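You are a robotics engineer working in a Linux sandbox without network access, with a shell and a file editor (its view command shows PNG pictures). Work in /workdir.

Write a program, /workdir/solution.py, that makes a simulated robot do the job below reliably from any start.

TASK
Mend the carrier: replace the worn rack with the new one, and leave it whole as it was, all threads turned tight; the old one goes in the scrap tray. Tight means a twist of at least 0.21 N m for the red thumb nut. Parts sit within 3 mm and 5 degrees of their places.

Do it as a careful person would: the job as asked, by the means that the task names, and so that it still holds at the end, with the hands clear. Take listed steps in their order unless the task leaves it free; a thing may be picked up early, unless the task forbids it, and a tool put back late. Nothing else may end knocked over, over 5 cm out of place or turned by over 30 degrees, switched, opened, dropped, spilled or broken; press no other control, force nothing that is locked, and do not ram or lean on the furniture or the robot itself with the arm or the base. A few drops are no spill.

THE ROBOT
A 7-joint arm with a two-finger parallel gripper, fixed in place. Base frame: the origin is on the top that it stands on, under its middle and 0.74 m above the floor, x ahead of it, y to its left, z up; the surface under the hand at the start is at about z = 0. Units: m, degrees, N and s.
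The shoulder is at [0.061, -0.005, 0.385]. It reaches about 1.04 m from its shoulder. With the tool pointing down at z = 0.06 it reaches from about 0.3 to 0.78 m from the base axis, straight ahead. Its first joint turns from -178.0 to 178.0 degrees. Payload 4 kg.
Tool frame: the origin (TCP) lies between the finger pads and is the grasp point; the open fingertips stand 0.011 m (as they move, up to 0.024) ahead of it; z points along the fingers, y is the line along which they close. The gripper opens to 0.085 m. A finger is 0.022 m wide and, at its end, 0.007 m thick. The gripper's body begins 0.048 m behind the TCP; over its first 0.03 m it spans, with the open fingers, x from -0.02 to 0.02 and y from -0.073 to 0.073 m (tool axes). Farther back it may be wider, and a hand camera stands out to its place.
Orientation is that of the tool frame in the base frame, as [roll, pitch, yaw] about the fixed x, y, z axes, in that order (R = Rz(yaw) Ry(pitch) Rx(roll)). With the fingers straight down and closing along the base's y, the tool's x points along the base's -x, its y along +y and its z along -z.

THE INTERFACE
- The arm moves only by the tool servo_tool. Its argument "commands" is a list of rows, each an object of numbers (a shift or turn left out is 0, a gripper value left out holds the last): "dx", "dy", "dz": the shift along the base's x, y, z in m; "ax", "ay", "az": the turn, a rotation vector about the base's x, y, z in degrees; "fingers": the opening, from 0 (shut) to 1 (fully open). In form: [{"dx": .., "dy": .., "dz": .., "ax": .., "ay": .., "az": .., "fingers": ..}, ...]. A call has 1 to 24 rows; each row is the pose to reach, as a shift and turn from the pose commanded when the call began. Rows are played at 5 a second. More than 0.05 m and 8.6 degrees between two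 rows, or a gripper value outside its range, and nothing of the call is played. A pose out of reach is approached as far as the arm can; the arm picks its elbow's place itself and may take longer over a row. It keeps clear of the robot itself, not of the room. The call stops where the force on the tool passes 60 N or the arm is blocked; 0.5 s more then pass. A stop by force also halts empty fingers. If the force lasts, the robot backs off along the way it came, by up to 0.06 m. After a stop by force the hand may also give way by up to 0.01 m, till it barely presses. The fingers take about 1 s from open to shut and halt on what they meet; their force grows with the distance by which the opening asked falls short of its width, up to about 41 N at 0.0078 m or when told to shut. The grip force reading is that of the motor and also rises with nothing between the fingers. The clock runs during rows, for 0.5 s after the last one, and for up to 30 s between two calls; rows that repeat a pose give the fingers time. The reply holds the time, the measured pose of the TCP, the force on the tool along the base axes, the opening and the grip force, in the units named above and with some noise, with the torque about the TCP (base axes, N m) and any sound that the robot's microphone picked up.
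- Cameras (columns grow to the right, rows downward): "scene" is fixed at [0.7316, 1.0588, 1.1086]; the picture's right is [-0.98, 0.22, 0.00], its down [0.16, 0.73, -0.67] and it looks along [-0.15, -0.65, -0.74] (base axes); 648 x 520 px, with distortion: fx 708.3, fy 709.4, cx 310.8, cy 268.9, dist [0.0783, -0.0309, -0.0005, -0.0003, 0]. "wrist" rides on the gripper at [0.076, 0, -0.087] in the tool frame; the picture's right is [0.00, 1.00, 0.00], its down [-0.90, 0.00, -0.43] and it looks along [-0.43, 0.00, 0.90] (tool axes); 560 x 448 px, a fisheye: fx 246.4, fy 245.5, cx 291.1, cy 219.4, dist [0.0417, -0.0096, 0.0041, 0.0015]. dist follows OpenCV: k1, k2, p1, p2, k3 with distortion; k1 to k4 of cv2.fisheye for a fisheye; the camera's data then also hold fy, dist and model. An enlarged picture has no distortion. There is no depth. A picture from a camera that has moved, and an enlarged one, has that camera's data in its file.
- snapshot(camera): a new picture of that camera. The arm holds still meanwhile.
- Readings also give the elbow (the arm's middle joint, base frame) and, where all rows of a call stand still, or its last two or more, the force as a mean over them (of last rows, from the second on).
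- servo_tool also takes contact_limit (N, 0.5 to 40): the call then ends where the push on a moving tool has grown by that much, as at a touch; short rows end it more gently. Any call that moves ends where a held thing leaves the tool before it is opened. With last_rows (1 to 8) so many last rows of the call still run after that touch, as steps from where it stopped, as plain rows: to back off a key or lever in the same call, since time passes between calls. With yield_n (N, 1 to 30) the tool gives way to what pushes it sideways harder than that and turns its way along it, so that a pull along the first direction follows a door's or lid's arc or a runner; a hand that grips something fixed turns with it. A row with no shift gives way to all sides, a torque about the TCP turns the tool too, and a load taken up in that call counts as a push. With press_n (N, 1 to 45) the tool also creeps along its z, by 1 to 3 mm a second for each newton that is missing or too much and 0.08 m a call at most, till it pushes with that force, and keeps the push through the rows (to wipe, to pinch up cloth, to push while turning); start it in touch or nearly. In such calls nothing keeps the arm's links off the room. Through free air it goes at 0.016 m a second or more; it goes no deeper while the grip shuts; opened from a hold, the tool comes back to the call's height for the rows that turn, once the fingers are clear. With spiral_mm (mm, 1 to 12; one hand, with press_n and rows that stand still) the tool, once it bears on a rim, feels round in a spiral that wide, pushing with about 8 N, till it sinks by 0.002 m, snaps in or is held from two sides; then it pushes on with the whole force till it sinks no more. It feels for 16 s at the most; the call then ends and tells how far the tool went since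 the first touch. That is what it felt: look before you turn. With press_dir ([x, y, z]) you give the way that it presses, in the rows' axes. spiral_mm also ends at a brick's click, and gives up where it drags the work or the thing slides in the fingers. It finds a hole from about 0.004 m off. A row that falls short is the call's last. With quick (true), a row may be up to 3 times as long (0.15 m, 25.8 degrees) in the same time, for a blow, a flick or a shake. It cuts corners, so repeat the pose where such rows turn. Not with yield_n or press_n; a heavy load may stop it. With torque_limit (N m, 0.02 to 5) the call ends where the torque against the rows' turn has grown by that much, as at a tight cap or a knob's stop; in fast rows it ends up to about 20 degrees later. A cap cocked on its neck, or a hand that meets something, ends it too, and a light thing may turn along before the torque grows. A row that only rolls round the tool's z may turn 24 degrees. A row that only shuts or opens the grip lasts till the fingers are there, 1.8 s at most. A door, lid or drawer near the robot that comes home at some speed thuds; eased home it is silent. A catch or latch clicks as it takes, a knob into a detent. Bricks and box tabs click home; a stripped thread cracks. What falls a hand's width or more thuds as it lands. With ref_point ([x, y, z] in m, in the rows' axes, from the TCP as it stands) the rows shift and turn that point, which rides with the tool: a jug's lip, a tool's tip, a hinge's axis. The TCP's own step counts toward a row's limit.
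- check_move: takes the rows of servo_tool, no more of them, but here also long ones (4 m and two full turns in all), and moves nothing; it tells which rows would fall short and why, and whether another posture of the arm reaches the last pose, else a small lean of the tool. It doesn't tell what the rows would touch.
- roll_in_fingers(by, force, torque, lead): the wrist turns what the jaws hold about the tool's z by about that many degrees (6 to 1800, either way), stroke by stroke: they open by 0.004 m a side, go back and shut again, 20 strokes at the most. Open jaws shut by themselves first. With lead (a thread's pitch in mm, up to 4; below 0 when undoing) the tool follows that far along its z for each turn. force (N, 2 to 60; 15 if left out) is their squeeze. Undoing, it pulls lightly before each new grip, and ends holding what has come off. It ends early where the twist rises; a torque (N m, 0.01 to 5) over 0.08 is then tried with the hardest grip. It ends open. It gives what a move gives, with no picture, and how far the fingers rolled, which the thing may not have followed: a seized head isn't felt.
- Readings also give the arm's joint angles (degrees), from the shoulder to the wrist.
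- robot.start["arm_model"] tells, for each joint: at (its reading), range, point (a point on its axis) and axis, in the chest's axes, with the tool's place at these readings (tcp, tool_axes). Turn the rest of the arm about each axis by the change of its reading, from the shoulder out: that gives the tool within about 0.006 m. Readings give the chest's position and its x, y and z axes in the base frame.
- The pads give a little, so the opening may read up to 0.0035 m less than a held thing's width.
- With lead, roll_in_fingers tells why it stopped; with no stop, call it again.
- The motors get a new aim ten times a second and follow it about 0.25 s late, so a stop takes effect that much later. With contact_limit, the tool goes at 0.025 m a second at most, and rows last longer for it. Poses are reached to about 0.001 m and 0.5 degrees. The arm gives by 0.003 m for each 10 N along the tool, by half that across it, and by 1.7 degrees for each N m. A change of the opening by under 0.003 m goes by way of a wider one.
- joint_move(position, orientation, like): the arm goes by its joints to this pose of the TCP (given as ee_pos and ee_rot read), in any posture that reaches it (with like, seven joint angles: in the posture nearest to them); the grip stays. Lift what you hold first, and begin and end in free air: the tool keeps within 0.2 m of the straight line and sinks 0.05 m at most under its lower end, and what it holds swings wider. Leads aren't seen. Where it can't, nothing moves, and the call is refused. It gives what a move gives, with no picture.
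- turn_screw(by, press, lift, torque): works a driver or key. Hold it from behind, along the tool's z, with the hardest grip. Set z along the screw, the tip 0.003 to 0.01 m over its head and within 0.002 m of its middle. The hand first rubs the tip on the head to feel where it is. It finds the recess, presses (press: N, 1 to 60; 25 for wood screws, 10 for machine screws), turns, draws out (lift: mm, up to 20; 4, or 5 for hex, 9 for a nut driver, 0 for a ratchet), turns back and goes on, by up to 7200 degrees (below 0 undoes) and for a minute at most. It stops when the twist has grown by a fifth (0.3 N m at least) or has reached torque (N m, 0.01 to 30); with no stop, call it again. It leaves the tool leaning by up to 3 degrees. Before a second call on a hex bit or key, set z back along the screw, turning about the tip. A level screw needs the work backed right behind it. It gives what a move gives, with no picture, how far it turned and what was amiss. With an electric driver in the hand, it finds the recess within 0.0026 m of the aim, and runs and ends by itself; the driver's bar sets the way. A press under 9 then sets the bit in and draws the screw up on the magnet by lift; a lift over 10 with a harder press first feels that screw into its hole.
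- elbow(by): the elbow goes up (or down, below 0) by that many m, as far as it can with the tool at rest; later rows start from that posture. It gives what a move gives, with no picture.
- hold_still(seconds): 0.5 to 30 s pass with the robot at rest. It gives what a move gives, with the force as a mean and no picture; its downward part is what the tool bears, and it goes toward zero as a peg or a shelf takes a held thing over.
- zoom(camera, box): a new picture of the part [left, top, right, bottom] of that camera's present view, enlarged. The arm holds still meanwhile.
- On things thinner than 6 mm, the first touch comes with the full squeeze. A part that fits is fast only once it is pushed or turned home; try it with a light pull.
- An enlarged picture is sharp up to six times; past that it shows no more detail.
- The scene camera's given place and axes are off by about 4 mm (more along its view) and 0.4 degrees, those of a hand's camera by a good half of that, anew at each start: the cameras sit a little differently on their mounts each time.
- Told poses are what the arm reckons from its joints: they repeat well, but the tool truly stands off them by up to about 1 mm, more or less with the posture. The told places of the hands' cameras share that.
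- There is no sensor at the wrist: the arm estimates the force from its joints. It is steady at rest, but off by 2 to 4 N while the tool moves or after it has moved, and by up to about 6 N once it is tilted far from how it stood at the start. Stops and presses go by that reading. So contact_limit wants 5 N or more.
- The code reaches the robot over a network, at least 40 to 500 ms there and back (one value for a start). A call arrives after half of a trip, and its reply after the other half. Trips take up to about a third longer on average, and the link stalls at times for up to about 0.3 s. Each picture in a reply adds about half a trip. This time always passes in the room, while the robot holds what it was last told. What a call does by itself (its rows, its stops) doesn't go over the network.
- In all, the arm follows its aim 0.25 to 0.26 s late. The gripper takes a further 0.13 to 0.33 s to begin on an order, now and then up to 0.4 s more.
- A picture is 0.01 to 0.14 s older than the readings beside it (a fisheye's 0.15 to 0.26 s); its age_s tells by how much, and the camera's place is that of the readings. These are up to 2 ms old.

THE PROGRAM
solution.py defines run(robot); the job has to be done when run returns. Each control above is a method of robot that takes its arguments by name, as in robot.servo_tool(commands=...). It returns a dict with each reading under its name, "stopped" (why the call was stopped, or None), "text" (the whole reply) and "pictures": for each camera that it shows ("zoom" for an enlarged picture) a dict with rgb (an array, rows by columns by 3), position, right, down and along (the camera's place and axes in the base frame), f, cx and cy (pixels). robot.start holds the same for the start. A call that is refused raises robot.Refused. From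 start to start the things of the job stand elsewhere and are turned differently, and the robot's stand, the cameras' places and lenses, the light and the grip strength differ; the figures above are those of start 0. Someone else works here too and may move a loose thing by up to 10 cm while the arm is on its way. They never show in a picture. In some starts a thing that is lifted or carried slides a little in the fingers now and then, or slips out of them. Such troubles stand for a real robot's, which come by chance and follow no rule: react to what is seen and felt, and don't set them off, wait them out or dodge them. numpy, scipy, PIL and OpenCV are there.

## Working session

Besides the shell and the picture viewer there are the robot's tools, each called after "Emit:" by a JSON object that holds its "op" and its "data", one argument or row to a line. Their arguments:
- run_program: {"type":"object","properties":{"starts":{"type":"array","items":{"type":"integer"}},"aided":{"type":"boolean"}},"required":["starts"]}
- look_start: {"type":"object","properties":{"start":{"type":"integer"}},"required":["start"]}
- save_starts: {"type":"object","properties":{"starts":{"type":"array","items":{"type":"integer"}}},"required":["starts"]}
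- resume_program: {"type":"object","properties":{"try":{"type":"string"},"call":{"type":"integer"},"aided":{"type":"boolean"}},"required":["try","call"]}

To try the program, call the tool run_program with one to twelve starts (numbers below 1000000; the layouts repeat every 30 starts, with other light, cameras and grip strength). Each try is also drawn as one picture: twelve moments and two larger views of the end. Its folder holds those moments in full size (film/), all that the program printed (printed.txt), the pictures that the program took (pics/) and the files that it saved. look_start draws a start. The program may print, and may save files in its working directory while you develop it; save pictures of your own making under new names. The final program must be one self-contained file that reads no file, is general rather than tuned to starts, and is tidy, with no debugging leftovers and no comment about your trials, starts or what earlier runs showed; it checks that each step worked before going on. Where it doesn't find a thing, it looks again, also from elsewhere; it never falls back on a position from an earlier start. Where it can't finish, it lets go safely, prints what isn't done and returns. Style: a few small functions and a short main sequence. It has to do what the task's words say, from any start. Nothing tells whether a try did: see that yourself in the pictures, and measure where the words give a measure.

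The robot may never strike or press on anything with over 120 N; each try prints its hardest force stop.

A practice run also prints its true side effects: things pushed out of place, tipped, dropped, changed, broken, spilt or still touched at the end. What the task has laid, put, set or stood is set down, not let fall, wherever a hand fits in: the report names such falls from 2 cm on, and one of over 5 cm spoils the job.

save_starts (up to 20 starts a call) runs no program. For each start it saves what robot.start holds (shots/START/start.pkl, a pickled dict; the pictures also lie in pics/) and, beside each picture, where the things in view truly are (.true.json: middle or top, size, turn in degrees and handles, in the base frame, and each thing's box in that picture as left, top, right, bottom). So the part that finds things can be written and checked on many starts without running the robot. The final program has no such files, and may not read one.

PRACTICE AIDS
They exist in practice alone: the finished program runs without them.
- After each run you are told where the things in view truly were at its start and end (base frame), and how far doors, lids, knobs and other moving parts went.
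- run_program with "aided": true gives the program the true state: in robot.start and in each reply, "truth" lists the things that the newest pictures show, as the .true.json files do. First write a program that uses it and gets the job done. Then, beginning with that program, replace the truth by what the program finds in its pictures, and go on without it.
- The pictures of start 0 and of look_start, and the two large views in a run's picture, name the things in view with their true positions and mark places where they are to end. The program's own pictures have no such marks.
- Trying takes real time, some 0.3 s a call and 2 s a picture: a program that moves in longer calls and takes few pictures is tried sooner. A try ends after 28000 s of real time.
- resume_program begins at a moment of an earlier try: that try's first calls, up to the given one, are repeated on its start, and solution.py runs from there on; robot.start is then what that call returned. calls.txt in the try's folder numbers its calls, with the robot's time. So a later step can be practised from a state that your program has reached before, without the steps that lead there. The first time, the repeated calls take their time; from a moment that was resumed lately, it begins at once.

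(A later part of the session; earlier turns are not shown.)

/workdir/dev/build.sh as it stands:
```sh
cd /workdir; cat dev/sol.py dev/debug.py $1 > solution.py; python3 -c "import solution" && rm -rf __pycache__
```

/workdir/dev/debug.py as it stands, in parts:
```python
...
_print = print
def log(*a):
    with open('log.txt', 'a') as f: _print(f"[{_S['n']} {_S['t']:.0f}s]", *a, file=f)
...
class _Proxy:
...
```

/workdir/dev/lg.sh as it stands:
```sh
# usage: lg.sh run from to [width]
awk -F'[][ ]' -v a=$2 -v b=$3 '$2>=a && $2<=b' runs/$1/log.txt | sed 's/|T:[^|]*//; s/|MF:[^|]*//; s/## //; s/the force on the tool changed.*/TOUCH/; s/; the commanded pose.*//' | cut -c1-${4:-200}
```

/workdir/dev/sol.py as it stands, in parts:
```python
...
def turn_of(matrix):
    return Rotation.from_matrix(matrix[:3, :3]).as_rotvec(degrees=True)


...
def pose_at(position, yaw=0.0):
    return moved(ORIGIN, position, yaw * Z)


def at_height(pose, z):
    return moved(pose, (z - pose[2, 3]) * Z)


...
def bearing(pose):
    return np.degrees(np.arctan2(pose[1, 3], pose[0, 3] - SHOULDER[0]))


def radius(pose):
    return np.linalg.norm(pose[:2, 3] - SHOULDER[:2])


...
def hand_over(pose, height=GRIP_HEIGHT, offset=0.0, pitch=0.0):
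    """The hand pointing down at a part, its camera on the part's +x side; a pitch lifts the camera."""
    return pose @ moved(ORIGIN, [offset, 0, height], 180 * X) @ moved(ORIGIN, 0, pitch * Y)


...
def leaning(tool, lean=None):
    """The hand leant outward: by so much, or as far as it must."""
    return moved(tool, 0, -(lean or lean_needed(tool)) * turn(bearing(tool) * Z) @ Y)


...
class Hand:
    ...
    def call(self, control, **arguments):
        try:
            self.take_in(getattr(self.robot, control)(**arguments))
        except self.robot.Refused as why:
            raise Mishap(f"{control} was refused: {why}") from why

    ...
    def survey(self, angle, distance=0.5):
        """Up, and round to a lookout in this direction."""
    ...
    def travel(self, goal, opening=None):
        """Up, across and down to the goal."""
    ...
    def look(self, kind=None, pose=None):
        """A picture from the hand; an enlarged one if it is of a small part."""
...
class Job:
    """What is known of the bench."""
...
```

```bash
cd /workdir; echo == 10; sh dev/lg.sh 018_start10 150 182 260 | grep -v "spot\|fit"
```

```text
== 10
[150 394s] servo 6 pos:[0.7559,0.3734,0.2004]|rot:[-172.7,-13.3,-0.9]|F:[0.1,1.0,0.4]|op:0.0852|ff:0.1|q:[24.9,71.2,-17.8,24.5,18.0,70.4,-32.5]
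[150 394s] arrive (0.2,0.5,-0.4|0.06,0.13,0.08)
[151 394s] located the scrap tray 0 0 (722.1,374.2,0.0|0.00,0.00,0.01)
[152 396s] servo 3 pos:[0.7435,0.3738,0.2004]|rot:[-173.8,-11.6,-0.7]|F:[-1.2,0.8,-0.3]|op:0.0852|ff:0.0|q:[25.6,71.1,-17.6,24.2,17.9,72.7,-33.0]
[152 396s] arrive (-0.2,0.1,-0.5|-0.13,0.22,0.07)
[153 396s] located the worn rack 0 0 (710.3,373.5,0.0|0.00,0.00,-0.04)
[153 396s] in tray [0.1558 0.0179 0.036 ]
[153 396s] STEP put_on the new rack 0
[154 403s] servo 24 pos:[0.1193,0.3512,0.2002]|rot:[178.5,1.1,157.4]|F:[-0.1,-0.2,1.6]|op:0.0852|ff:0.1|q:[42.4,37.1,-56.2,120.1,46.5,46.6,29.6]
[155 405s] servo 5 pos:[0.0416,0.3477,0.2003]|rot:[-179.8,0.0,177.1]|F:[-0.4,1.6,0.1]|op:0.0852|ff:0.0|q:[51.4,39.7,-60.9,120.1,47.4,49.3,36.0]
[155 405s] arrive (0.5,-0.5,-0.3|0.20,0.00,-0.08)
[156 405s] located the new rack 0 0 (75.9,346.5,0.0|0.00,0.00,176.95)
[156 405s] grip the new rack (33.5,0.0,27.5|180.00,0.00,0.00) 209.7
[157 407s] servo 3 pos:[0.042,0.3481,0.1147]|rot:[-179.8,0.1,177.0]|F:[-0.2,1.3,0.9]|op:0.0484|ff:0.1|q:[60.1,48.3,-47.7,123.9,63.4,38.1,23.1]
[158 409s] servo 4 pos:[0.0417,0.3477,0.0725]|rot:[-179.8,0.1,177.0]|F:[-0.8,0.6,0.3]|op:0.0484|ff:0.1|q:[64.5,52.7,-40.6,124.5,72.7,32.9,15.2]
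[158 409s] arrive (0.7,-0.6,0.0|0.20,-0.10,-0.05)
[159 412s] servo 8 pos:[0.0419,0.3479,0.0278]|rot:[-179.8,0.1,177.0]|F:[-0.7,1.1,0.7]|op:0.0484|ff:0.1|q:[68.5,58.1,-34.2,124.0,84.1,28.7,5.4]
[160 413s] servo 1 pos:[0.0422,0.348,0.0281]|rot:[-179.8,0.1,177.0]|F:[-0.6,1.2,0.6]|op:0.0484|ff:0.0|q:[68.4,58.0,-34.2,124.0,84.2,28.7,5.3]
[161 415s] servo 1 pos:[0.0422,0.3479,0.028]|rot:[-179.8,0.1,177.0]|F:[-0.3,1.2,0.5]|op:0.0|ff:34.8|q:[68.5,58.1,-34.2,124.0,84.2,28.7,5.3]
[162 417s] servo 1 pos:[0.0421,0.3479,0.028]|rot:[-179.8,0.1,177.0]|F:[-0.4,1.2,0.7]|op:0.048|ff:0.0|q:[68.5,58.1,-34.2,124.0,84.2,28.7,5.3]
[162 417s] PRINT Amiss: the fingers missed the new rack
[163 419s] servo 6 pos:[0.042,0.3476,0.1155]|rot:[179.8,0.1,177.0]|F:[0.7,-0.4,-0.3]|op:0.048|ff:0.0|q:[60.7,47.5,-46.7,124.3,63.3,37.0,23.0]
[163 419s] STEP put_on the new rack 1
[164 421s] servo 5 pos:[0.042,0.3481,0.2001]|rot:[179.9,0.0,177.0]|F:[-0.7,-0.3,-0.4]|op:0.0852|ff:0.1|q:[51.7,39.1,-60.0,120.3,47.0,48.4,36.5]
[164 421s] arrive (0.4,-0.2,-0.1|-0.10,0.00,-0.05)
[166 440s] servo 5 pos:[0.047,0.2494,0.2001]|rot:[180.0,-0.1,175.3]|F:[-0.2,0.7,0.0]|op:0.0852|ff:0.0|q:[44.2,30.3,-64.8,136.9,46.5,38.9,30.3]
[166 440s] arrive (0.0,-0.5,-0.1|0.00,0.10,-0.08)
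[167 440s] located the new rack 0 0 (80.7,247.8,0.0|0.00,0.00,-4.71)
[167 440s] grip the new rack (33.5,-0.0,27.5|180.00,0.00,0.00) 93.5
[168 446s] servo 23 pos:[0.1065,0.2457,0.1231]|rot:[179.9,0.0,13.3]|F:[-0.6,0.7,-0.1]|op:0.048|ff:0.1|q:[77.1,31.1,-2.5,142.7,12.0,6.4,-77.8]|stops so far:1|stopped in row 23:the arm was blocked (arm near the robot's body)
[168 446s] PRINT Amiss: stopped in row 23: the arm was blocked (arm near the robot's body)
[168 446s] STEP put_on the new rack 2
[169 448s] servo 5 pos:[0.1133,0.2449,0.2]|rot:[179.9,0.0,-4.3]|F:[-0.8,-0.3,-0.7]|op:0.0852|ff:0.0|q:[73.8,15.4,-4.2,138.1,2.4,26.6,-84.4]|stops so far:1
[169 448s] arrive (-0.7,0.2,-0.0|-0.10,0.00,-0.41)
[170 448s] located the new rack 0 0 (83.1,248.5,0.0|0.00,0.00,175.32)
[170 448s] grip the new rack (33.5,0.0,27.5|180.00,0.00,0.00) 192.6
[171 454s] servo 23 pos:[0.0496,0.2511,0.115]|rot:[180.0,-0.1,175.6]|F:[-0.9,-0.3,-0.3]|op:0.048|ff:0.0|q:[72.6,36.3,-26.1,142.2,74.3,15.6,7.7]|stops so far:1
[172 455s] servo 4 pos:[0.0499,0.2511,0.1152]|rot:[179.9,-0.1,175.3]|F:[-1.2,-0.4,-0.3]|op:0.048|ff:0.0|q:[72.6,36.3,-26.1,142.2,74.3,15.6,7.5]|out of reach,approached as far as the arm can:row 1 (row 1:the arm would meet the robot's body; short by 0.021 m and
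[172 455s] PRINT Amiss: a pose was out of reach
[172 455s] STEP put_on the new rack 3
[173 461s] servo 24 pos:[0.1161,0.2453,0.1999]|rot:[-179.9,-0.2,-4.6]|F:[-0.2,1.0,-0.2]|op:0.0852|ff:0.1|q:[74.0,15.4,-3.6,138.2,2.6,26.3,-84.5]|stops so far:1
[174 462s] servo 1 pos:[0.1161,0.2452,0.1998]|rot:[-179.9,-0.2,-4.6]|F:[-0.1,1.1,0.2]|op:0.0852|ff:0.1|q:[74.0,15.4,-3.6,138.2,2.6,26.3,-84.4]|stops so far:1
[174 462s] arrive (-0.3,0.6,0.2|0.10,0.20,-0.08)
[175 462s] located the new rack 0 0 (83.4,248.6,0.0|0.00,0.00,175.28)
[175 462s] grip the new rack (33.5,0.0,27.5|180.00,0.00,0.00) 192.3
[176 469s] servo 23 pos:[0.0495,0.2517,0.1153]|rot:[-179.9,0.2,175.3]|F:[0.3,1.1,0.5]|op:0.048|ff:0.1|q:[72.7,36.4,-26.4,141.9,73.1,16.1,8.4]|stops so far:1
[177 470s] servo 4 pos:[0.0497,0.2511,0.1141]|rot:[-179.8,0.2,175.2]|F:[0.4,0.9,0.5]|op:0.048|ff:0.0|q:[73.1,36.5,-25.8,142.0,73.8,15.8,7.6]|out of reach,approached as far as the arm can:row 1 (row 1:the arm would meet the robot's body; short by 0.02 m and 0.0
[177 470s] PRINT Amiss: a pose was out of reach
[177 470s] STEP put_on the new rack 4
[178 475s] servo 24 pos:[0.1169,0.2461,0.1998]|rot:[-179.8,-0.1,-4.7]|F:[0.2,0.4,0.2]|op:0.0852|ff:0.1|q:[74.3,15.5,-3.0,138.1,2.0,26.3,-83.7]|stops so far:1
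[179 476s] servo 1 pos:[0.117,0.246,0.1996]|rot:[-179.9,-0.1,-4.6]|F:[0.3,0.4,0.2]|op:0.0852|ff:0.0|q:[74.3,15.5,-3.0,138.1,2.0,26.3,-83.6]|stops so far:1
[179 476s] arrive (0.2,-0.2,0.4|0.10,0.10,-0.12)
[180 476s] located the new rack 0 0 (83.3,248.5,0.0|0.00,0.00,175.29)
[180 476s] grip the new rack (33.5,0.0,27.5|180.00,0.00,0.00) 192.4
[181 483s] servo 23 pos:[0.0497,0.2516,0.1144]|rot:[179.9,-0.1,175.0]|F:[-2.2,1.3,0.4]|op:0.048|ff:0.1|q:[73.3,36.2,-25.1,142.2,74.3,15.0,7.3]|stops so far:1
[182 484s] servo 4 pos:[0.0497,0.2515,0.1135]|rot:[179.9,-0.1,174.9]|F:[-1.7,0.7,0.8]|op:0.048|ff:0.0|q:[73.7,36.3,-24.6,142.3,75.0,14.7,6.5]|out of reach,approached as far as the arm can:row 1 (row 1:the arm would meet the robot's body; short by 0.02 m and 0.
[182 484s] PRINT Amiss: a pose was out of reach
[182 484s] STEP put_on the new rack 5
```

```bash
cd /workdir && echo == 21; sh dev/lg.sh 018_start21 74 116 220 | grep -v "spot" | awk '/fit/{ if ($0 ~ /q=0\.[5-9]/) print; next} {print}'
```

```text
== 21
[74 159s] servo 7 pos:[0.3475,0.0724,0.1154]|rot:[-179.8,-0.2,45.2]|F:[-0.7,0.8,0.6]|op:0.0418|ff:34.7|q:[9.1,34.4,-6.0,134.7,16.2,11.5,15.3]
[74 159s] PRINT INJECT drop 1 6
[75 162s] servo 4 pos:[0.4842,0.0528,0.1158]|rot:[-179.8,0.0,45.0]|F:[-1.7,-1.7,-0.4]|op:0.0853|ff:0.0|q:[-1.1,42.1,-11.6,109.8,15.4,29.7,24.0]
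[76 164s] servo 1 pos:[0.4842,0.0528,0.1159]|rot:[-179.8,0.0,45.0]|F:[-1.5,-1.9,-0.9]|op:0.0|ff:28.3|q:[-1.1,42.1,-11.6,109.8,15.4,29.6,24.0]
[76 164s] PRINT Amiss: injected drop
[77 165s] servo 1 pos:[0.4842,0.0528,0.1159]|rot:[-179.8,0.0,45.0]|F:[-1.6,-1.7,-0.8]|op:0.058|ff:0.1|q:[-1.1,42.1,-11.6,109.8,15.4,29.6,24.0]
[78 166s] servo 2 pos:[0.4844,0.0528,0.1453]|rot:[-179.9,-0.1,45.0]|F:[-0.9,-1.5,-0.6]|op:0.058|ff:0.1|q:[-2.2,38.5,-13.0,109.1,14.3,33.9,24.9]
[79 167s] servo 3 pos:[0.4845,0.0529,0.1149]|rot:[-179.9,-0.1,45.0]|F:[-1.2,-0.7,-3.2]|op:0.085|ff:0.1|q:[-1.1,42.2,-11.5,109.8,15.5,29.5,23.9]
[79 167s] arrive (0.1,0.2,0.1|0.10,0.10,0.00)
[89 173s] servo 11 pos:[0.4844,0.0521,0.1155]|rot:[179.8,0.0,114.9]|F:[-1.5,0.1,2.1]|op:0.085|ff:0.1|q:[-12.8,45.7,-29.2,109.6,37.9,34.5,73.7]
[89 173s] arrive (-0.9,-0.2,-0.5|-0.20,0.00,0.10)
[100 179s] servo 8 pos:[0.4865,0.0529,0.3606]|rot:[179.8,0.0,114.9]|F:[-0.5,-1.3,-0.4]|op:0.085|ff:0.1|q:[-23.8,25.1,-45.1,91.1,18.4,71.4,90.4]
[101 183s] servo 16 pos:[0.4827,0.0762,0.3603]|rot:[-179.9,0.1,10.3]|F:[-2.4,0.1,1.1]|op:0.085|ff:0.0|q:[-4.5,20.4,-20.2,91.5,7.3,69.5,-6.7]
[111 188s] servo 7 pos:[0.4931,0.2498,0.3594]|rot:[-180.0,0.2,29.9]|F:[-1.4,-1.8,1.1]|op:0.085|ff:0.1|q:[13.9,30.9,-26.9,77.0,13.9,75.5,-11.2]
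[113 192s] servo 11 pos:[0.6569,-0.062,0.36]|rot:[-179.8,0.1,-5.8]|F:[-0.7,0.2,0.8]|op:0.085|ff:0.1|q:[-11.4,43.8,-13.2,50.8,8.9,86.3,-4.6]
[114 195s] servo 13 pos:[0.5163,-0.3477,0.3689]|rot:[175.1,-4.2,-32.3]|F:[-1.3,-3.5,3.2]|op:0.085|ff:0.4|q:[-37.4,34.9,-4.8,65.1,7.8,75.9,-0.6]|stops so far:1,the hardest at 65 N|stopped in row 12:the force on the tool p
[114 195s] PRINT Amiss: stopped in row 12: the force on the tool passed its limit at 65 N (the readings are from after the stop)
[115 199s] servo 12 pos:[0.488,0.0551,0.3564]|rot:[-178.7,1.9,44.3]|F:[-0.5,-1.3,0.6]|op:0.085|ff:0.0|q:[-13.2,24.0,-29.9,89.1,12.1,72.5,25.6]|stops so far:1,the hardest at 65 N
[116 202s] servo 10 pos:[0.4862,0.0561,0.1119]|rot:[-178.9,1.7,44.3]|F:[-1.7,-1.8,2.0]|op:0.085|ff:0.1|q:[-6.1,45.0,-20.2,107.1,25.6,34.6,13.8]|stops so far:1,the hardest at 65 N
[116 202s] arrive (3.6,-0.8,3.1|1.10,-1.70,0.70)
```

```bash
cd /workdir && echo == 17; sh dev/lg.sh 018_start17 178 210 240 | grep -v "spot\|fit"
```

```text
== 17
[178 443s] servo 1 pos:[0.5293,0.2535,0.0495]|rot:[179.9,0.0,44.8]|F:[0.7,-0.2,-1.7]|op:0.0341|ff:37.8|q:[19.1,58.3,-15.8,87.6,22.7,37.2,-1.1]
[179 446s] servo 9 pos:[0.529,0.2531,0.1154]|rot:[179.9,-0.2,44.8]|F:[0.5,-0.6,-2.2]|op:0.0341|ff:37.5|q:[17.8,51.4,-18.1,87.6,20.5,44.0,0.5]
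[179 446s] PRINT INJECT drop 2 11
[180 448s] servo 5 pos:[0.4678,0.095,0.1151]|rot:[179.9,-0.1,45.1]|F:[-0.5,-0.3,1.1]|op:0.0849|ff:0.1|q:[1.0,42.4,-17.2,111.6,24.0,29.4,9.9]
[181 451s] servo 1 pos:[0.4678,0.0951,0.1148]|rot:[179.9,-0.1,45.1]|F:[-0.5,0.0,0.6]|op:0.0|ff:27.7|q:[1.1,42.4,-17.2,111.6,24.0,29.4,9.9]
[181 451s] PRINT Amiss: injected drop
[182 453s] servo 1 pos:[0.4678,0.095,0.1148]|rot:[179.9,-0.1,45.1]|F:[-0.5,0.2,0.2]|op:0.0505|ff:0.1|q:[1.1,42.4,-17.2,111.6,24.0,29.4,9.9]
[183 454s] servo 2 pos:[0.4674,0.0952,0.1457]|rot:[179.9,-0.2,45.0]|F:[-0.6,-0.2,-0.1]|op:0.0505|ff:0.0|q:[-0.5,38.7,-19.5,110.9,22.1,33.8,11.5]
[184 456s] servo 4 pos:[0.4673,0.0954,0.2007]|rot:[179.9,-0.1,45.1]|F:[-0.5,-1.1,-0.1]|op:0.0853|ff:0.1|q:[-3.2,32.7,-23.2,108.3,18.3,42.5,14.8]
[184 456s] arrive (0.0,-0.7,-0.7|-0.10,0.10,-0.15)
[186 460s] servo 5 pos:[0.5256,0.1447,0.2003]|rot:[-179.9,-0.1,38.8]|F:[0.2,-0.1,0.3]|op:0.0853|ff:0.1|q:[4.1,39.1,-20.5,94.4,16.8,49.4,7.4]
[186 460s] arrive (-0.1,-0.4,-0.3|0.10,0.10,-0.06)
[187 460s] located the worn rack 90 0 (499.8,123.3,0.0|0.00,0.00,38.78)
[187 460s] STEP scrap the worn rack 1
[188 464s] servo 9 pos:[0.4097,-0.0409,0.2]|rot:[179.8,-0.1,44.9]|F:[-0.3,-1.3,0.3]|op:0.0853|ff:0.1|q:[-25.8,26.9,-25.2,120.5,19.0,36.2,32.5]
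[188 464s] arrive (-0.2,-0.4,0.0|-0.20,0.10,-0.03)
[189 464s] located the scrap tray 0 0 (390.4,-72.2,0.0|0.00,0.00,41.92)
[190 468s] servo 9 pos:[0.5254,0.1453,0.2002]|rot:[180.0,0.2,38.7]|F:[0.4,-0.8,-0.6]|op:0.0853|ff:0.1|q:[4.1,39.3,-20.8,94.2,17.2,49.8,6.9]
[190 468s] arrive (0.3,-1.2,-0.2|-0.00,-0.20,0.08)
[191 468s] located the worn rack 90 0 (500.2,123.5,0.0|0.00,0.00,38.78)
[191 468s] grip the worn rack (33.5,0.0,39.0|180.00,0.00,0.00) 16.5
[192 471s] servo 3 pos:[0.5258,0.1449,0.1152]|rot:[180.0,0.2,38.8]|F:[1.2,-0.5,-0.1]|op:0.0505|ff:0.0|q:[6.5,47.6,-17.0,97.2,20.4,38.5,4.3]
[193 473s] servo 3 pos:[0.5258,0.1449,0.0842]|rot:[180.0,0.1,38.7]|F:[0.5,-0.6,-0.6]|op:0.0505|ff:0.1|q:[7.4,50.9,-15.5,97.6,21.5,34.6,3.5]
[193 473s] arrive (-0.2,-0.6,-0.2|0.00,-0.10,0.08)
[194 475s] servo 8 pos:[0.5259,0.1451,0.0385]|rot:[-180.0,0.2,38.8]|F:[1.0,-1.0,1.5]|op:0.0505|ff:0.1|q:[8.9,56.0,-13.2,97.3,22.8,29.5,2.3]
[195 476s] servo 1 pos:[0.526,0.1452,0.0389]|rot:[-180.0,0.1,38.8]|F:[1.3,-1.2,0.9]|op:0.0505|ff:0.0|q:[8.9,56.0,-13.2,97.4,22.8,29.4,2.3]
[196 479s] servo 1 pos:[0.5261,0.145,0.039]|rot:[-180.0,0.1,38.8]|F:[0.9,-1.4,0.8]|op:0.036|ff:37.7|q:[8.9,56.0,-13.2,97.4,22.8,29.5,2.3]
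[197 481s] servo 4 pos:[0.5255,0.145,0.1263]|rot:[-180.0,0.1,38.7]|F:[0.7,0.1,-2.4]|op:0.036|ff:37.6|q:[6.4,46.3,-17.2,97.2,19.6,39.6,5.0]
[198 482s] servo 1 pos:[0.5255,0.1446,0.1519]|rot:[-180.0,0.0,38.7]|F:[0.5,-0.4,-2.5]|op:0.036|ff:37.9|q:[4.9,43.9,-19.5,96.4,19.8,43.1,4.8]
[199 486s] servo 11 pos:[0.5544,0.1238,0.1514]|rot:[179.9,0.0,103.7]|F:[0.7,-0.7,-1.8]|op:0.036|ff:38.4|q:[-6.9,50.0,-35.8,91.4,35.7,50.3,61.2]
[199 486s] arrive (0.8,-0.6,0.2|-0.10,0.00,0.27)
[200 489s] servo 7 pos:[0.5547,0.1228,0.1516]|rot:[125.0,-0.1,104.0]|F:[0.5,0.4,-3.4]|op:0.036|ff:38.2|q:[39.5,59.7,35.0,142.4,12.7,-73.7,58.4]
[201 491s] servo 5 pos:[0.5546,0.1236,0.0598]|rot:[124.9,0.0,104.0]|F:[1.4,0.2,-3.4]|op:0.036|ff:37.9|q:[38.1,76.9,28.6,136.2,3.0,-83.1,57.5]
[201 491s] arrive (0.5,-0.4,-0.3|-0.10,0.02,-0.02)
[202 494s] servo 9 pos:[0.5583,0.1201,0.0421]|rot:[123.9,-1.3,103.0]|F:[1.3,-2.2,-1.6]|op:0.036|ff:37.9|q:[36.9,80.3,27.0,134.1,1.1,-85.3,56.5]|stopped in row 6:TOUCH
[203 495s] servo 1 pos:[0.5583,0.1202,0.0438]|rot:[124.0,-1.5,103.1]|F:[1.5,-0.2,-3.1]|op:0.036|ff:38.1|q:[36.7,80.0,27.2,134.3,1.7,-85.3,56.5]
[204 496s] servo 1 pos:[0.5583,0.1206,0.0447]|rot:[124.0,-1.5,103.1]|F:[2.0,-0.5,-0.9]|op:0.0484|ff:0.1|q:[36.8,79.8,27.2,134.3,1.6,-85.2,56.5]
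[205 499s] servo 9 pos:[0.5193,0.1104,0.0733]|rot:[124.0,-1.5,103.1]|F:[0.5,0.2,-1.8]|op:0.0484|ff:0.1|q:[36.5,79.4,27.5,143.3,2.2,-94.0,56.9]
[206 504s] servo 2 pos:[0.5196,0.1107,0.1156]|rot:[124.0,-1.5,103.0]|F:[1.2,-0.2,-1.6]|op:0.0484|ff:0.0|q:[-31.6,96.3,-60.1,144.9,-7.5,-94.9,161.2]
[207 506s] servo 1 pos:[0.519,0.1104,0.117]|rot:[123.9,-1.5,103.1]|F:[0.5,-0.4,-1.2]|op:0.0484|ff:0.2|q:[-35.8,106.1,-69.1,145.0,-7.9,-97.4,175.3]|out of reach,approached as far as the arm can:row 1 (row 1:joint 4,7 at its end (1 is at the 
[207 506s] PRINT Amiss: a pose was out of reach
[207 506s] STEP scrap the worn rack 2
[208 508s] servo 21 pos:[0.5193,0.1079,0.1179]|rot:[124.8,-1.9,102.6]|F:[0.3,0.2,-1.7]|op:0.0853|ff:0.1|q:[-35.9,105.3,-70.2,144.9,-10.0,-97.1,174.8]|out of reach,approached as far as the arm can:row 1 (row 1:joint 4,7 at its end (1 is at t
[208 508s] PRINT Amiss: a pose was out of reach
[209 509s] servo 6 pos:[0.5202,0.1076,0.1197]|rot:[124.8,-1.9,102.5]|F:[0.4,0.2,-1.7]|op:0.0853|ff:0.1|q:[-36.0,105.6,-71.2,144.9,-10.6,-97.2,175.5]|out of reach,approached as far as the arm can:row 1 (row 1:joint 4,7 at its end (1 is at th
[209 509s] PRINT Amiss: the arm is wound up and cannot rise
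[210 510s] servo 6 pos:[0.5212,0.107,0.1231]|rot:[124.8,-1.9,102.6]|F:[0.5,0.0,-1.3]|op:0.0853|ff:0.1|q:[-36.1,105.0,-71.6,145.0,-11.3,-96.9,175.4]|out of reach,approached as far as the arm can:row 1 (row 1:joint 4,7 at its end (1 is at the
[210 510s] PRINT Amiss: the arm is wound up and cannot rise
```

```bash
cd /workdir && echo == 1; sh dev/lg.sh 018_start1 318 340 240 | grep -v "spot\|fit"; echo; sh dev/lg.sh 018_start1 36 48 240 | grep -v "spot\|fit"; echo == 12;  sh dev/lg.sh 018_start12 214 226 260 | grep -v "spot\|fit"
```

```text
== 1
[318 610s] servo 3 pos:[0.4895,0.2816,0.1158]|rot:[179.8,-0.1,45.0]|F:[-0.2,2.1,-3.5]|op:0.0417|ff:39.3|q:[23.9,49.3,-15.3,92.0,18.0,41.0,-2.8]
[319 611s] servo 3 pos:[0.4875,0.2808,0.1164]|rot:[179.8,-0.1,45.0]|F:[-0.7,2.6,-2.9]|op:0.0417|ff:39.0|q:[24.0,49.0,-15.3,92.5,18.0,40.8,-2.9]
[319 611s] arrive (0.8,-0.1,-0.2|-0.20,0.10,-0.21)
[320 611s] held the far block (-1.0,-0.1,27.9|0.12,0.13,-0.10) 0.63
[321 613s] servo 5 pos:[0.4877,0.2801,0.1047]|rot:[179.8,-0.1,45.0]|F:[0.0,1.9,-1.3]|op:0.0417|ff:38.8|q:[24.2,50.2,-14.8,92.7,18.3,39.4,-3.2]
[321 613s] hone (0.4,0.3,-1.8|-0.20,0.10,-0.21)
[322 614s] servo 3 pos:[0.487,0.2808,0.1034]|rot:[179.8,-0.1,44.5]|F:[0.1,1.8,-1.7]|op:0.0417|ff:39.3|q:[24.4,50.3,-14.6,92.8,18.2,39.2,-3.6]
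[322 614s] align (0.5,0.6,41.5|-0.20,-0.10,-0.29)
[323 617s] servo 8 pos:[0.4873,0.2807,0.0607]|rot:[179.8,-0.1,44.5]|F:[-1.3,1.1,-0.4]|op:0.0417|ff:39.1|q:[25.4,54.8,-12.9,92.9,19.3,34.3,-4.5]|stopped in row 8:TOUCH
[323 617s] lowered True -1.2453780482172758 (0.6,0.3,-1.2|-0.20,-0.10,-0.29)
[324 618s] servo 1 pos:[0.4873,0.2807,0.0607]|rot:[179.8,-0.1,44.5]|F:[-1.1,1.2,-0.7]|op:0.054|ff:0.1|q:[25.4,54.8,-12.9,92.9,19.3,34.3,-4.5]
[325 620s] servo 2 pos:[0.4868,0.2794,0.1151]|rot:[179.8,-0.2,44.5]|F:[-0.8,0.4,-1.6]|op:0.054|ff:0.1|q:[24.1,48.9,-14.9,92.9,17.7,40.3,-3.1]
[325 620s] STEP screw_on the near nut 0
[326 622s] servo 7 pos:[0.3489,0.232,0.1155]|rot:[179.8,-0.1,16.9]|F:[-0.4,1.0,0.7]|op:0.0852|ff:0.0|q:[35.1,37.9,-5.0,121.0,9.1,21.5,-30.7]
[326 622s] arrive (0.2,-0.2,0.4|-0.20,0.10,0.24)
[329 622s] located the near nut 0 47 (350.2,231.7,0.0|0.00,0.00,-66.36)
[329 622s] grip the near nut (0.0,-0.0,27.5|180.00,0.00,0.00) 7.7
[330 628s] servo 11 pos:[0.3506,0.2317,0.1151]|rot:[-179.9,0.0,-66.4]|F:[-1.0,0.2,-3.1]|op:0.0444|ff:0.0|q:[48.9,38.1,14.6,121.5,-23.6,23.0,-81.8]
[331 629s] servo 4 pos:[0.35,0.2316,0.0723]|rot:[180.0,0.0,-66.2]|F:[-1.7,1.1,-1.7]|op:0.0444|ff:0.0|q:[45.6,44.3,9.9,121.8,-26.4,15.8,-79.1]
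[331 629s] arrive (0.0,0.2,0.2|0.00,0.00,-0.16)
[332 632s] servo 8 pos:[0.3503,0.2322,0.0274]|rot:[180.0,0.0,-66.2]|F:[0.8,1.0,-1.4]|op:0.0444|ff:0.1|q:[42.4,51.2,5.4,121.0,-28.1,8.9,-77.4]
[333 633s] servo 1 pos:[0.3503,0.2322,0.0274]|rot:[-179.9,0.0,-66.2]|F:[0.9,1.0,-2.0]|op:0.0444|ff:0.0|q:[42.3,51.2,5.3,121.0,-28.1,8.9,-77.3]
[334 634s] servo 1 pos:[0.3504,0.2322,0.0273]|rot:[-179.9,0.0,-66.2]|F:[1.0,1.3,-2.2]|op:0.0276|ff:39.6|q:[42.3,51.2,5.3,121.0,-28.1,8.9,-77.3]
[335 636s] servo 4 pos:[0.3505,0.2319,0.1153]|rot:[-179.9,0.0,-66.2]|F:[0.3,0.8,-1.4]|op:0.0276|ff:40.0|q:[48.6,38.0,14.1,121.5,-22.7,22.9,-82.6]
[336 637s] servo 1 pos:[0.3501,0.2323,0.1406]|rot:[-179.9,0.1,-66.1]|F:[-0.7,0.7,-2.6]|op:0.0276|ff:39.5|q:[50.6,34.5,16.7,120.9,-20.9,27.2,-84.1]
[337 641s] servo 17 pos:[0.4362,0.4123,0.1397]|rot:[179.8,0.0,47.7]|F:[-0.4,0.6,-0.5]|op:0.0|ff:31.7|q:[41.4,50.6,-11.3,81.0,11.8,49.5,-8.6]|heard:thud,thud|stopped in row 17:the held thing left the tool
[337 641s] PRINT Amiss: stopped in row 17: the held thing left the tool
[338 643s] servo 1 pos:[0.4361,0.4123,0.1397]|rot:[179.8,0.0,47.7]|F:[-0.5,0.4,-0.7]|op:0.0465|ff:0.1|q:[41.4,50.6,-11.3,81.0,11.8,49.5,-8.6]
[339 644s] servo 1 pos:[0.4363,0.4122,0.1454]|rot:[179.8,-0.1,47.7]|F:[-0.6,0.7,-0.9]|op:0.0465|ff:0.1|q:[41.3,50.1,-11.4,81.0,11.7,50.0,-8.6]
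[340 645s] servo 3 pos:[0.4363,0.4125,0.1146]|rot:[179.8,0.2,45.0]|F:[1.2,0.7,-0.7]|op:0.0852|ff:0.0|q:[41.9,53.0,-10.2,81.3,11.4,46.9,-11.0]
[340 645s] arrive (-0.1,-0.1,0.4|-0.20,-0.20,-0.21)

[36 59s] servo 4 pos:[0.6388,0.4266,0.1153]|rot:[179.8,0.0,115.3]|F:[1.0,1.0,-0.8]|op:0.0483|ff:0.1|q:[36.3,76.5,-0.1,24.1,0.1,79.2,79.0]
[37 60s] servo 4 pos:[0.6391,0.4257,0.0724]|rot:[179.8,0.1,115.3]|F:[-0.8,1.9,-0.1]|op:0.0483|ff:0.0|q:[36.2,79.5,-0.1,25.1,0.3,75.3,79.0]
[37 60s] arrive (0.1,0.6,0.1|-0.20,-0.10,-0.14)
[38 63s] servo 8 pos:[0.6388,0.4263,0.0278]|rot:[179.8,0.1,115.3]|F:[-1.1,1.2,-1.2]|op:0.0483|ff:0.0|q:[36.3,83.6,-0.2,23.9,0.3,72.3,78.9]
[39 64s] servo 1 pos:[0.6387,0.426,0.0273]|rot:[179.8,0.1,115.3]|F:[-0.8,1.3,-1.3]|op:0.0483|ff:0.0|q:[36.3,83.6,-0.2,24.0,0.3,72.3,78.9]
[40 66s] servo 1 pos:[0.6388,0.4261,0.0276]|rot:[179.8,0.1,115.3]|F:[-0.2,1.3,-1.1]|op:0.0339|ff:39.9|q:[36.3,83.6,-0.2,23.9,0.3,72.4,78.9]
[41 67s] servo 4 pos:[0.6389,0.4257,0.1154]|rot:[179.8,0.2,115.3]|F:[-0.9,1.9,-2.4]|op:0.0339|ff:40.1|q:[36.2,76.4,-0.5,24.3,0.8,79.1,78.8]
[42 70s] servo 11 pos:[0.6247,0.2895,0.1149]|rot:[179.8,-0.1,45.1]|F:[-0.9,1.2,-0.5]|op:0.0129|ff:0.5|q:[32.6,60.9,12.7,61.5,-12.8,58.7,25.5]
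[42 70s] arrive (0.8,0.3,0.1|-0.20,0.10,-0.31)
[42 70s] PRINT Amiss: the new rack is not in the fingers
[43 71s] servo 2 pos:[0.625,0.2897,0.1171]|rot:[179.8,-0.2,45.1]|F:[-0.6,2.7,1.2]|op:0.0|ff:32.0|q:[32.5,60.6,12.5,61.7,-12.7,58.6,25.4]|stopped in row 2:the held thing left the tool
[43 71s] PRINT Amiss: stopped in row 2: the held thing left the tool
[44 74s] servo 1 pos:[0.6241,0.2891,0.1155]|rot:[179.8,0.0,45.1]|F:[-0.2,2.2,0.0]|op:0.0495|ff:0.1|q:[32.6,60.8,12.5,61.7,-12.7,58.7,25.4]
[44 74s] STEP bring_near the new rack 2
[45 75s] servo 6 pos:[0.6708,0.3356,0.1983]|rot:[-179.7,0.1,44.7]|F:[0.5,1.8,-0.7]|op:0.0852|ff:0.1|q:[31.6,66.6,13.0,31.6,-12.2,82.6,19.9]
[45 75s] arrive (-1.4,-0.2,1.7|0.30,-0.10,0.09)
[46 77s] servo 3 pos:[0.672,0.3361,0.2004]|rot:[179.8,-0.1,44.7]|F:[0.4,0.5,-0.9]|op:0.0852|ff:0.1|q:[31.9,66.4,13.2,31.7,-12.0,82.4,19.8]
[47 77s] located the new rack 0 0 (645.5,310.9,0.0|0.00,0.00,44.78)
[47 77s] STEP take_off the near nut 0
[47 77s] grip the near nut (0.0,-0.0,27.5|180.00,0.00,0.00) 11.0
[48 81s] servo 15 pos:[0.3132,0.1071,0.1308]|rot:[179.8,-0.1,44.6]|F:[1.2,1.0,-0.8]|op:0.0441|ff:0.0|q:[27.1,30.2,5.5,138.5,-12.9,11.6,35.0]
[48 81s] arrive (0.0,0.1,-0.3|-0.20,0.10,0.19)
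== 12
[214 511s] servo 3 pos:[0.3637,0.3995,0.092]|rot:[179.9,0.0,54.7]|F:[-0.6,0.4,-0.2]|op:0.0383|ff:0.1|q:[38.4,52.6,-23.5,94.5,30.0,39.4,-22.6]
[214 511s] arrive (0.1,0.2,0.0|-0.10,0.00,0.19)
[215 514s] servo 8 pos:[0.3634,0.3996,0.0469]|rot:[179.9,0.0,54.7]|F:[-0.8,0.5,-0.6]|op:0.0383|ff:0.1|q:[40.1,57.2,-20.6,94.4,31.8,34.3,-24.0]
[216 515s] servo 1 pos:[0.3637,0.3995,0.0474]|rot:[179.9,0.0,54.7]|F:[-0.4,0.8,-1.2]|op:0.0383|ff:0.1|q:[40.1,57.2,-20.6,94.5,31.8,34.3,-24.1]
[217 517s] servo 1 pos:[0.3637,0.3995,0.0473]|rot:[179.9,0.0,54.7]|F:[-0.5,1.3,-0.8]|op:0.0241|ff:37.9|q:[40.1,57.2,-20.6,94.5,31.8,34.3,-24.1]
[218 518s] servo 4 pos:[0.3638,0.3996,0.1345]|rot:[-180.0,0.0,54.7]|F:[0.5,-0.2,0.1]|op:0.0241|ff:37.5|q:[36.5,48.5,-26.6,93.7,28.6,44.7,-21.4]
[219 520s] servo 1 pos:[0.3634,0.3997,0.1599]|rot:[179.9,0.0,54.6]|F:[0.1,0.6,-0.3]|op:0.0241|ff:37.5|q:[35.9,46.1,-27.8,92.9,27.2,47.7,-20.4]
[220 524s] servo 13 pos:[0.4065,0.4427,0.1594]|rot:[-180.0,0.0,141.8]|F:[-0.1,-0.7,-0.5]|op:0.0241|ff:38.4|q:[28.2,58.7,-48.2,78.5,45.7,63.0,58.5]
[220 524s] arrive (0.0,0.4,0.4|0.00,0.00,0.15)
[221 527s] servo 7 pos:[0.406,0.443,0.1603]|rot:[125.0,-0.1,142.2]|F:[3.7,1.0,3.1]|op:0.0241|ff:37.9|q:[14.5,69.7,-53.9,131.1,159.8,68.0,-34.6]
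[222 529s] servo 5 pos:[0.4065,0.4423,0.06]|rot:[125.1,0.0,142.2]|F:[2.7,0.5,1.2]|op:0.0241|ff:37.3|q:[16.2,84.7,-45.7,125.8,172.9,73.6,-35.5]
[222 529s] arrive (-0.2,0.1,0.1|0.10,0.21,-0.15)
[223 532s] servo 9 pos:[0.4059,0.4442,0.0368]|rot:[124.3,-0.1,142.3]|F:[2.0,-2.0,2.2]|op:0.0241|ff:37.8|q:[7.4,100.4,-57.4,123.5,176.3,76.2,-15.1]|out of reach,approached as far as the arm can:row 7 (row 7:joint 5 at its end (1 is at the shoulder); short by 0.
[223 532s] PRINT Amiss: a pose was out of reach
[224 534s] servo 9 pos:[0.4063,0.4443,0.1596]|rot:[124.4,0.0,142.3]|F:[1.9,-0.9,2.4]|op:0.0241|ff:37.6|q:[7.4,84.9,-69.9,131.0,157.3,77.1,-13.7]
[225 537s] servo 5 pos:[0.4057,0.4446,0.3]|rot:[124.4,0.0,142.3]|F:[2.8,0.7,3.3]|op:0.0241|ff:37.5|q:[3.1,65.0,-86.1,129.3,131.7,68.7,-8.3]
[226 544s] joint 0 pos:[0.3672,0.395,0.3602]|rot:[179.8,0.1,52.3]|F:[0.5,1.2,0.1]|op:0.0241|ff:37.6|q:[51.3,28.2,-1.3,77.7,0.8,74.2,-0.4]
```

View /workdir/runs/018_start21/film.png

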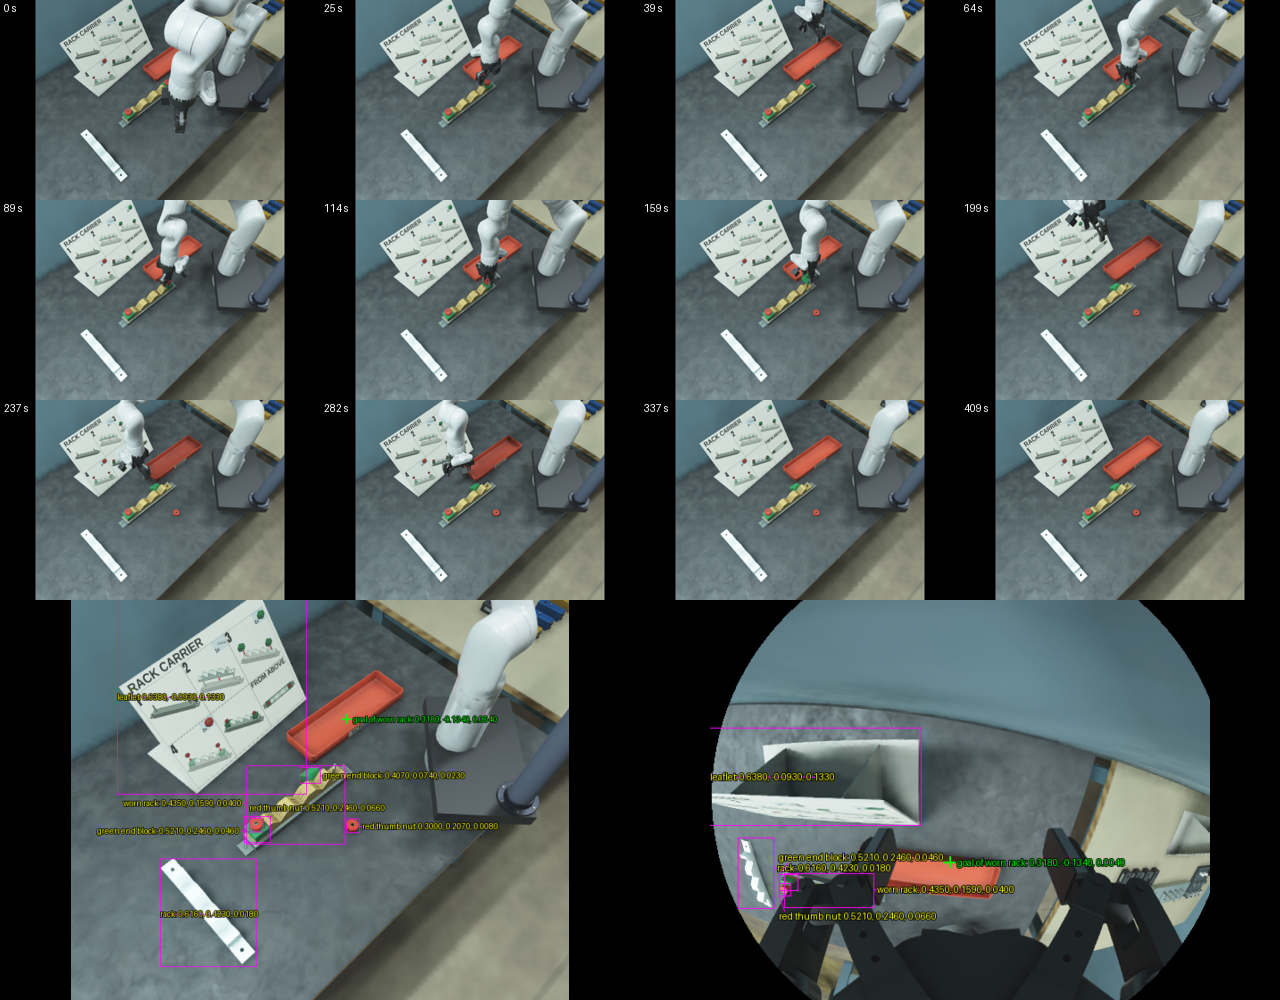

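```bash
cd /workdir && cat dev/off.py | head -40; grep -m3 "green 0 0" <(sh dev/lg.sh 018_start21 79 100 200); cat > dev/x4.py <<'EOF'

def run(robot):
    robot = _Proxy(robot)
    job = Job(robot); hand = job.hand
    hand.survey(60)
    pic = hand.look()
    hand.survey(90, 0.43)
    pic = hand.look()
    first = True
    for x, y in [(0.05, 0.24), (0.05, 0.26), (0.05, 0.28), (0.05, 0.30), (-0.03, 0.26), (-0.03, 0.29), (0.13, 0.25), (0.13, 0.28), (0.18, 0.22), (0.2, 0.2), (0.22, 0.2), (0.2, 0.1), (0.24, 0.1), (0.28, 0.1), (0.24, 0.0), (0.28, 0.0)]:
        out = []
        for spin in (0, 90):
            for lean in (0, -12, -24, -36):
                p = pose_at([x, y, 0]); p = pose_at([x, y, 0], bearing(p) + spin)
                tool = leaning(hand_over(p), lean) if lean else hand_over(p)
                via = [at_height(tool, 0.2), at_height(tool, 0.115), tool]
                steps = [np.r_[q[:3, 3] - hand.aim[:3, 3], turn_of(q[:3, :3] @ hand.aim[:3, :3].T)] for q in via]
                r = robot._r.check_move(commands=[dict(zip(("dx", "dy", "dz", "ax", "ay", "az"), s.tolist())) for s in steps])
                if first: _print({k: v for k, v in r.items()}); first = False
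                t = r['text']
                log('CHK', x, y, spin, lean, t.replace('\n', '|')[:300])
                import re
                m = re.findall(r'row (\d):[^;]*; short by ([\d.]+)', t)
                out.append(','.join(f'{a}:{b}' for a, b in m) or 'ok')
        _print(x, y, round(radius(p), 3), out)
    hand.survey(30)
    hand.travel(hand_over(pose_at([0.5, 0.3, 0], 150), 0.16))
    _print(hand.joints)
    hand.call('elbow', by=0.3); _print(hand.joints, hand.reply['text'][-300:])
    hand.travel(hand_over(pose_at([0.5, 0.3, 0], -80), 0.16))
    _print(hand.joints)
    hand.call('elbow', by=0.3); _print(hand.joints, hand.reply['text'][-300:])
EOF
sh dev/build.sh dev/x4.py
```

```text
import sys, glob, pickle, cv2, numpy as np
sys.path.insert(0,'/workdir/dev')
import sol
from sol import *
np.set_printoptions(precision=2, suppress=True, linewidth=200)
sol.log=lambda *a:None; sol.log_fit=lambda *a:None; sol.show=lambda p:None
_J={}
def load(f):
    cam,tint,length,pose,ts=pickle.load(open(f,'rb'))[:5]
    d,n=f.rsplit('/',1); call=int(n[:-4].split('_')[1])
    import json
    if d not in _J: _J[d]=[(j,json.load(open(j))) for j in sorted(glob.glob(f'{d}/pics/*.json')) if 'true' not in j]
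    c=[(abs(J['cx']-cam['cx'])+abs(J['cy']-cam['cy'])+100*np.linalg.norm(np.array(J['position'])-cam['position'])+1e-3*abs(int(j.split('/')[-1][:3])-1.16*call),j) for j,J in _J[d] if int(j.split('/')[-1][:3])>call]
    g=min(c)[1][:-4]+'png'
    cam['rgb']=cv2.imread(g)[:,:,::-1].copy()
    return cam,tint,length,pose,ts
def draw(pic,kind,pose):
    im=pic['rgb'][:,:,::-1].copy()
    for p in outline(pic,kind,pose)[1]: cv2.circle(im,tuple(np.round(p*16).astype(int)),16,(255,0,0),-1,cv2.LINE_AA,4)
    return im
[80 167s] spot green 0 0 0.8 (401.6,74.8,0.0|0.00,0.00,86.00)
[81 167s] fit12 green 0 0 (406.2,68.2,-1.0|0.00,0.00,87.65) q=0.21 n=126 ERR [ -0.8  -5.8 -12. ] yaw 42.6 tilt 45
[82 167s] spot green 0 0 0.81 (426.3,82.5,34.0|0.00,0.00,18.00)
```

Emit:
{"op": "run_program", "data": {
  "starts": [10],
  "aided": true
}}

```text
start 10: the program ran to its end; ended at 79 s after 140 calls; force stops 0; side effects: none; picture: runs/019_start10/film.png
truly, at the start (base frame, m): rack middle [0.078, 0.346, 0.018], turned 177.0 degrees; green end block middle [0.307, 0.245, 0.046], turned 0.0 degrees; green end block middle [0.552, 0.245, 0.046], turned 0.0 degrees; red thumb nut middle [0.307, 0.245, 0.066], turned 0.0 degrees; red thumb nut middle [0.552, 0.245, 0.066], turned 0.0 degrees; worn rack middle [0.43, 0.245, 0.04], turned 0.0 degrees; mend scrap top [0.72, 0.37, 0.004], turned 0.0 degrees
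truly, at the end (base frame, m): rack middle [0.078, 0.346, 0.018], turned 177.0 degrees; green end block middle [0.307, 0.245, 0.046], turned 0.0 degrees; green end block middle [0.552, 0.245, 0.046], turned 0.0 degrees; red thumb nut middle [0.307, 0.245, 0.066], turned 0.0 degrees; red thumb nut middle [0.552, 0.245, 0.066], turned 0.0 degrees; worn rack middle [0.43, 0.245, 0.04], turned 0.0 degrees; mend scrap top [0.72, 0.37, 0.004], turned 0.0 degrees; scrap tray middle [0.72, 0.37, 0.018], turned 0.0 degrees; leaflet middle [0.486, 0.592, 0.133], turned -3.0 degrees
_top_z': [0.034, 0.058]}, {'name': 'red thumb nut', 'centre': [0.307, 0.245, 0.066], 'size': [0.03, 0.03, 0.016], 'yaw': 0.0, 'tilt': 0, 'foot_top_z': [0.058, 0.074]}, {'name': 'red thumb nut', 'centre': [0.552, 0.245, 0.066], 'size': [0.03, 0.03, 0.016], 'yaw': 0.0, 'tilt': 0, 'foot_top_z': [0.058, 0.074]}, {'name': 'worn rack', 'centre': [0.43, 0.245, 0.04], 'size': [0.288, 0.034, 0.036], 'yaw': 0.0, 'tilt': 0, 'foot_top_z': [0.022, 0.058]}, {'name': 'mend scrap', 'top': [0.72, 0.37, 0.004], 'size': [0.344, 0.104], 'yaw': 0.0}], 'pictures': {}}
0.05 0.24 0.24 ['ok', 'ok', 'ok', 'ok', '3:0.088', '3:0.078', '3:0.068', '3:0.06']
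0.05 0.26 0.26 ['ok', 'ok', 'ok', 'ok', '3:0.088', '3:0.078', '3:0.068', '3:0.057']
0.05 0.28 0.28 ['ok', 'ok', 'ok', 'ok', '3:0.045', '3:0.026', 'ok', 'ok']
0.05 0.3 0.3 ['ok', 'ok', 'ok', 'ok', 'ok', 'ok', 'ok', 'ok']
-0.03 0.26 0.275 ['ok', 'ok', 'ok', 'ok', '3:0.088', '3:0.078', '3:0.068', '3:0.059']
-0.03 0.29 0.304 ['ok', 'ok', 'ok', 'ok', '3:0.038', 'ok', 'ok', 'ok']
0.13 0.25 0.26 ['ok', 'ok', 'ok', 'ok', '3:0.088', '3:0.078', '3:0.068', '3:0.06']
0.13 0.28 0.289 ['ok', 'ok', 'ok', 'ok', '3:0.045', '3:0.023', 'ok', 'ok']
0.18 0.22 0.251 ['ok', 'ok', 'ok', 'ok', 'ok', 'ok', 'ok', 'ok']
0.2 0.2 0.244 ['ok', 'ok', 'ok', 'ok', 'ok', 'ok', 'ok', 'ok']
0.22 0.2 0.256 ['ok', 'ok', 'ok', 'ok', 'ok', 'ok', 'ok', 'ok']
0.2 0.1 0.172 ['1:0.048', 'ok', 'ok', 'ok', '1:0.048', 'ok', 'ok', 'ok']
0.24 0.1 0.206 ['2:0.065', 'ok', 'ok', 'ok', '2:0.078', 'ok', 'ok', 'ok']
0.28 0.1 0.242 ['ok', 'ok', 'ok', 'ok', 'ok', 'ok', 'ok', 'ok']
0.24 0.0 0.18 ['1:0.119', 'ok', 'ok', 'ok', '1:0.119', 'ok', 'ok', 'ok']
0.28 0.0 0.22 ['2:0.032', 'ok', 'ok', 'ok', '2:0.033', 'ok', 'ok', 'ok']
[12.1, 52.7, -40.2, 85.8, 38.4, 55.7, 86.9]
[28.4, 45.9, -9.7, 86.7, 9.2, 48.0, 108.7] 0.02, -0.24, -0.01]
opening: 0.0852
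finger_force: 0.0
joint angles: [28.4, 45.9, -9.7, 86.7, 9.2, 48.0, 108.7]
elbow: [0.328, 0.1391, 0.678]
out of reach, approached as far as the arm can: row 1
chest position: [0.0001, -0.0001, 0.3849]
chest axes: [[1.0, 0.0, 0.0], [0.0, 1.0, 0.0], [0.0, 0.0, 1.0]]
[60.9, 53.0, 48.3, 88.3, -44.1, 58.9, -80.6]
[43.0, 45.6, 14.9, 87.6, -14.1, 48.4, -103.1] 3, -0.27, 0.11]
opening: 0.0852
finger_force: 0.0
joint angles: [43.0, 45.6, 14.9, 87.6, -14.1, 48.4, -103.1]
elbow: [0.2839, 0.2021, 0.678]
out of reach, approached as far as the arm can: row 1
chest position: [0.0001, -0.0001, 0.3849]
chest axes: [[1.0, 0.0, 0.0], [0.0, 1.0, 0.0], [0.0, 0.0, 1.0]]
```

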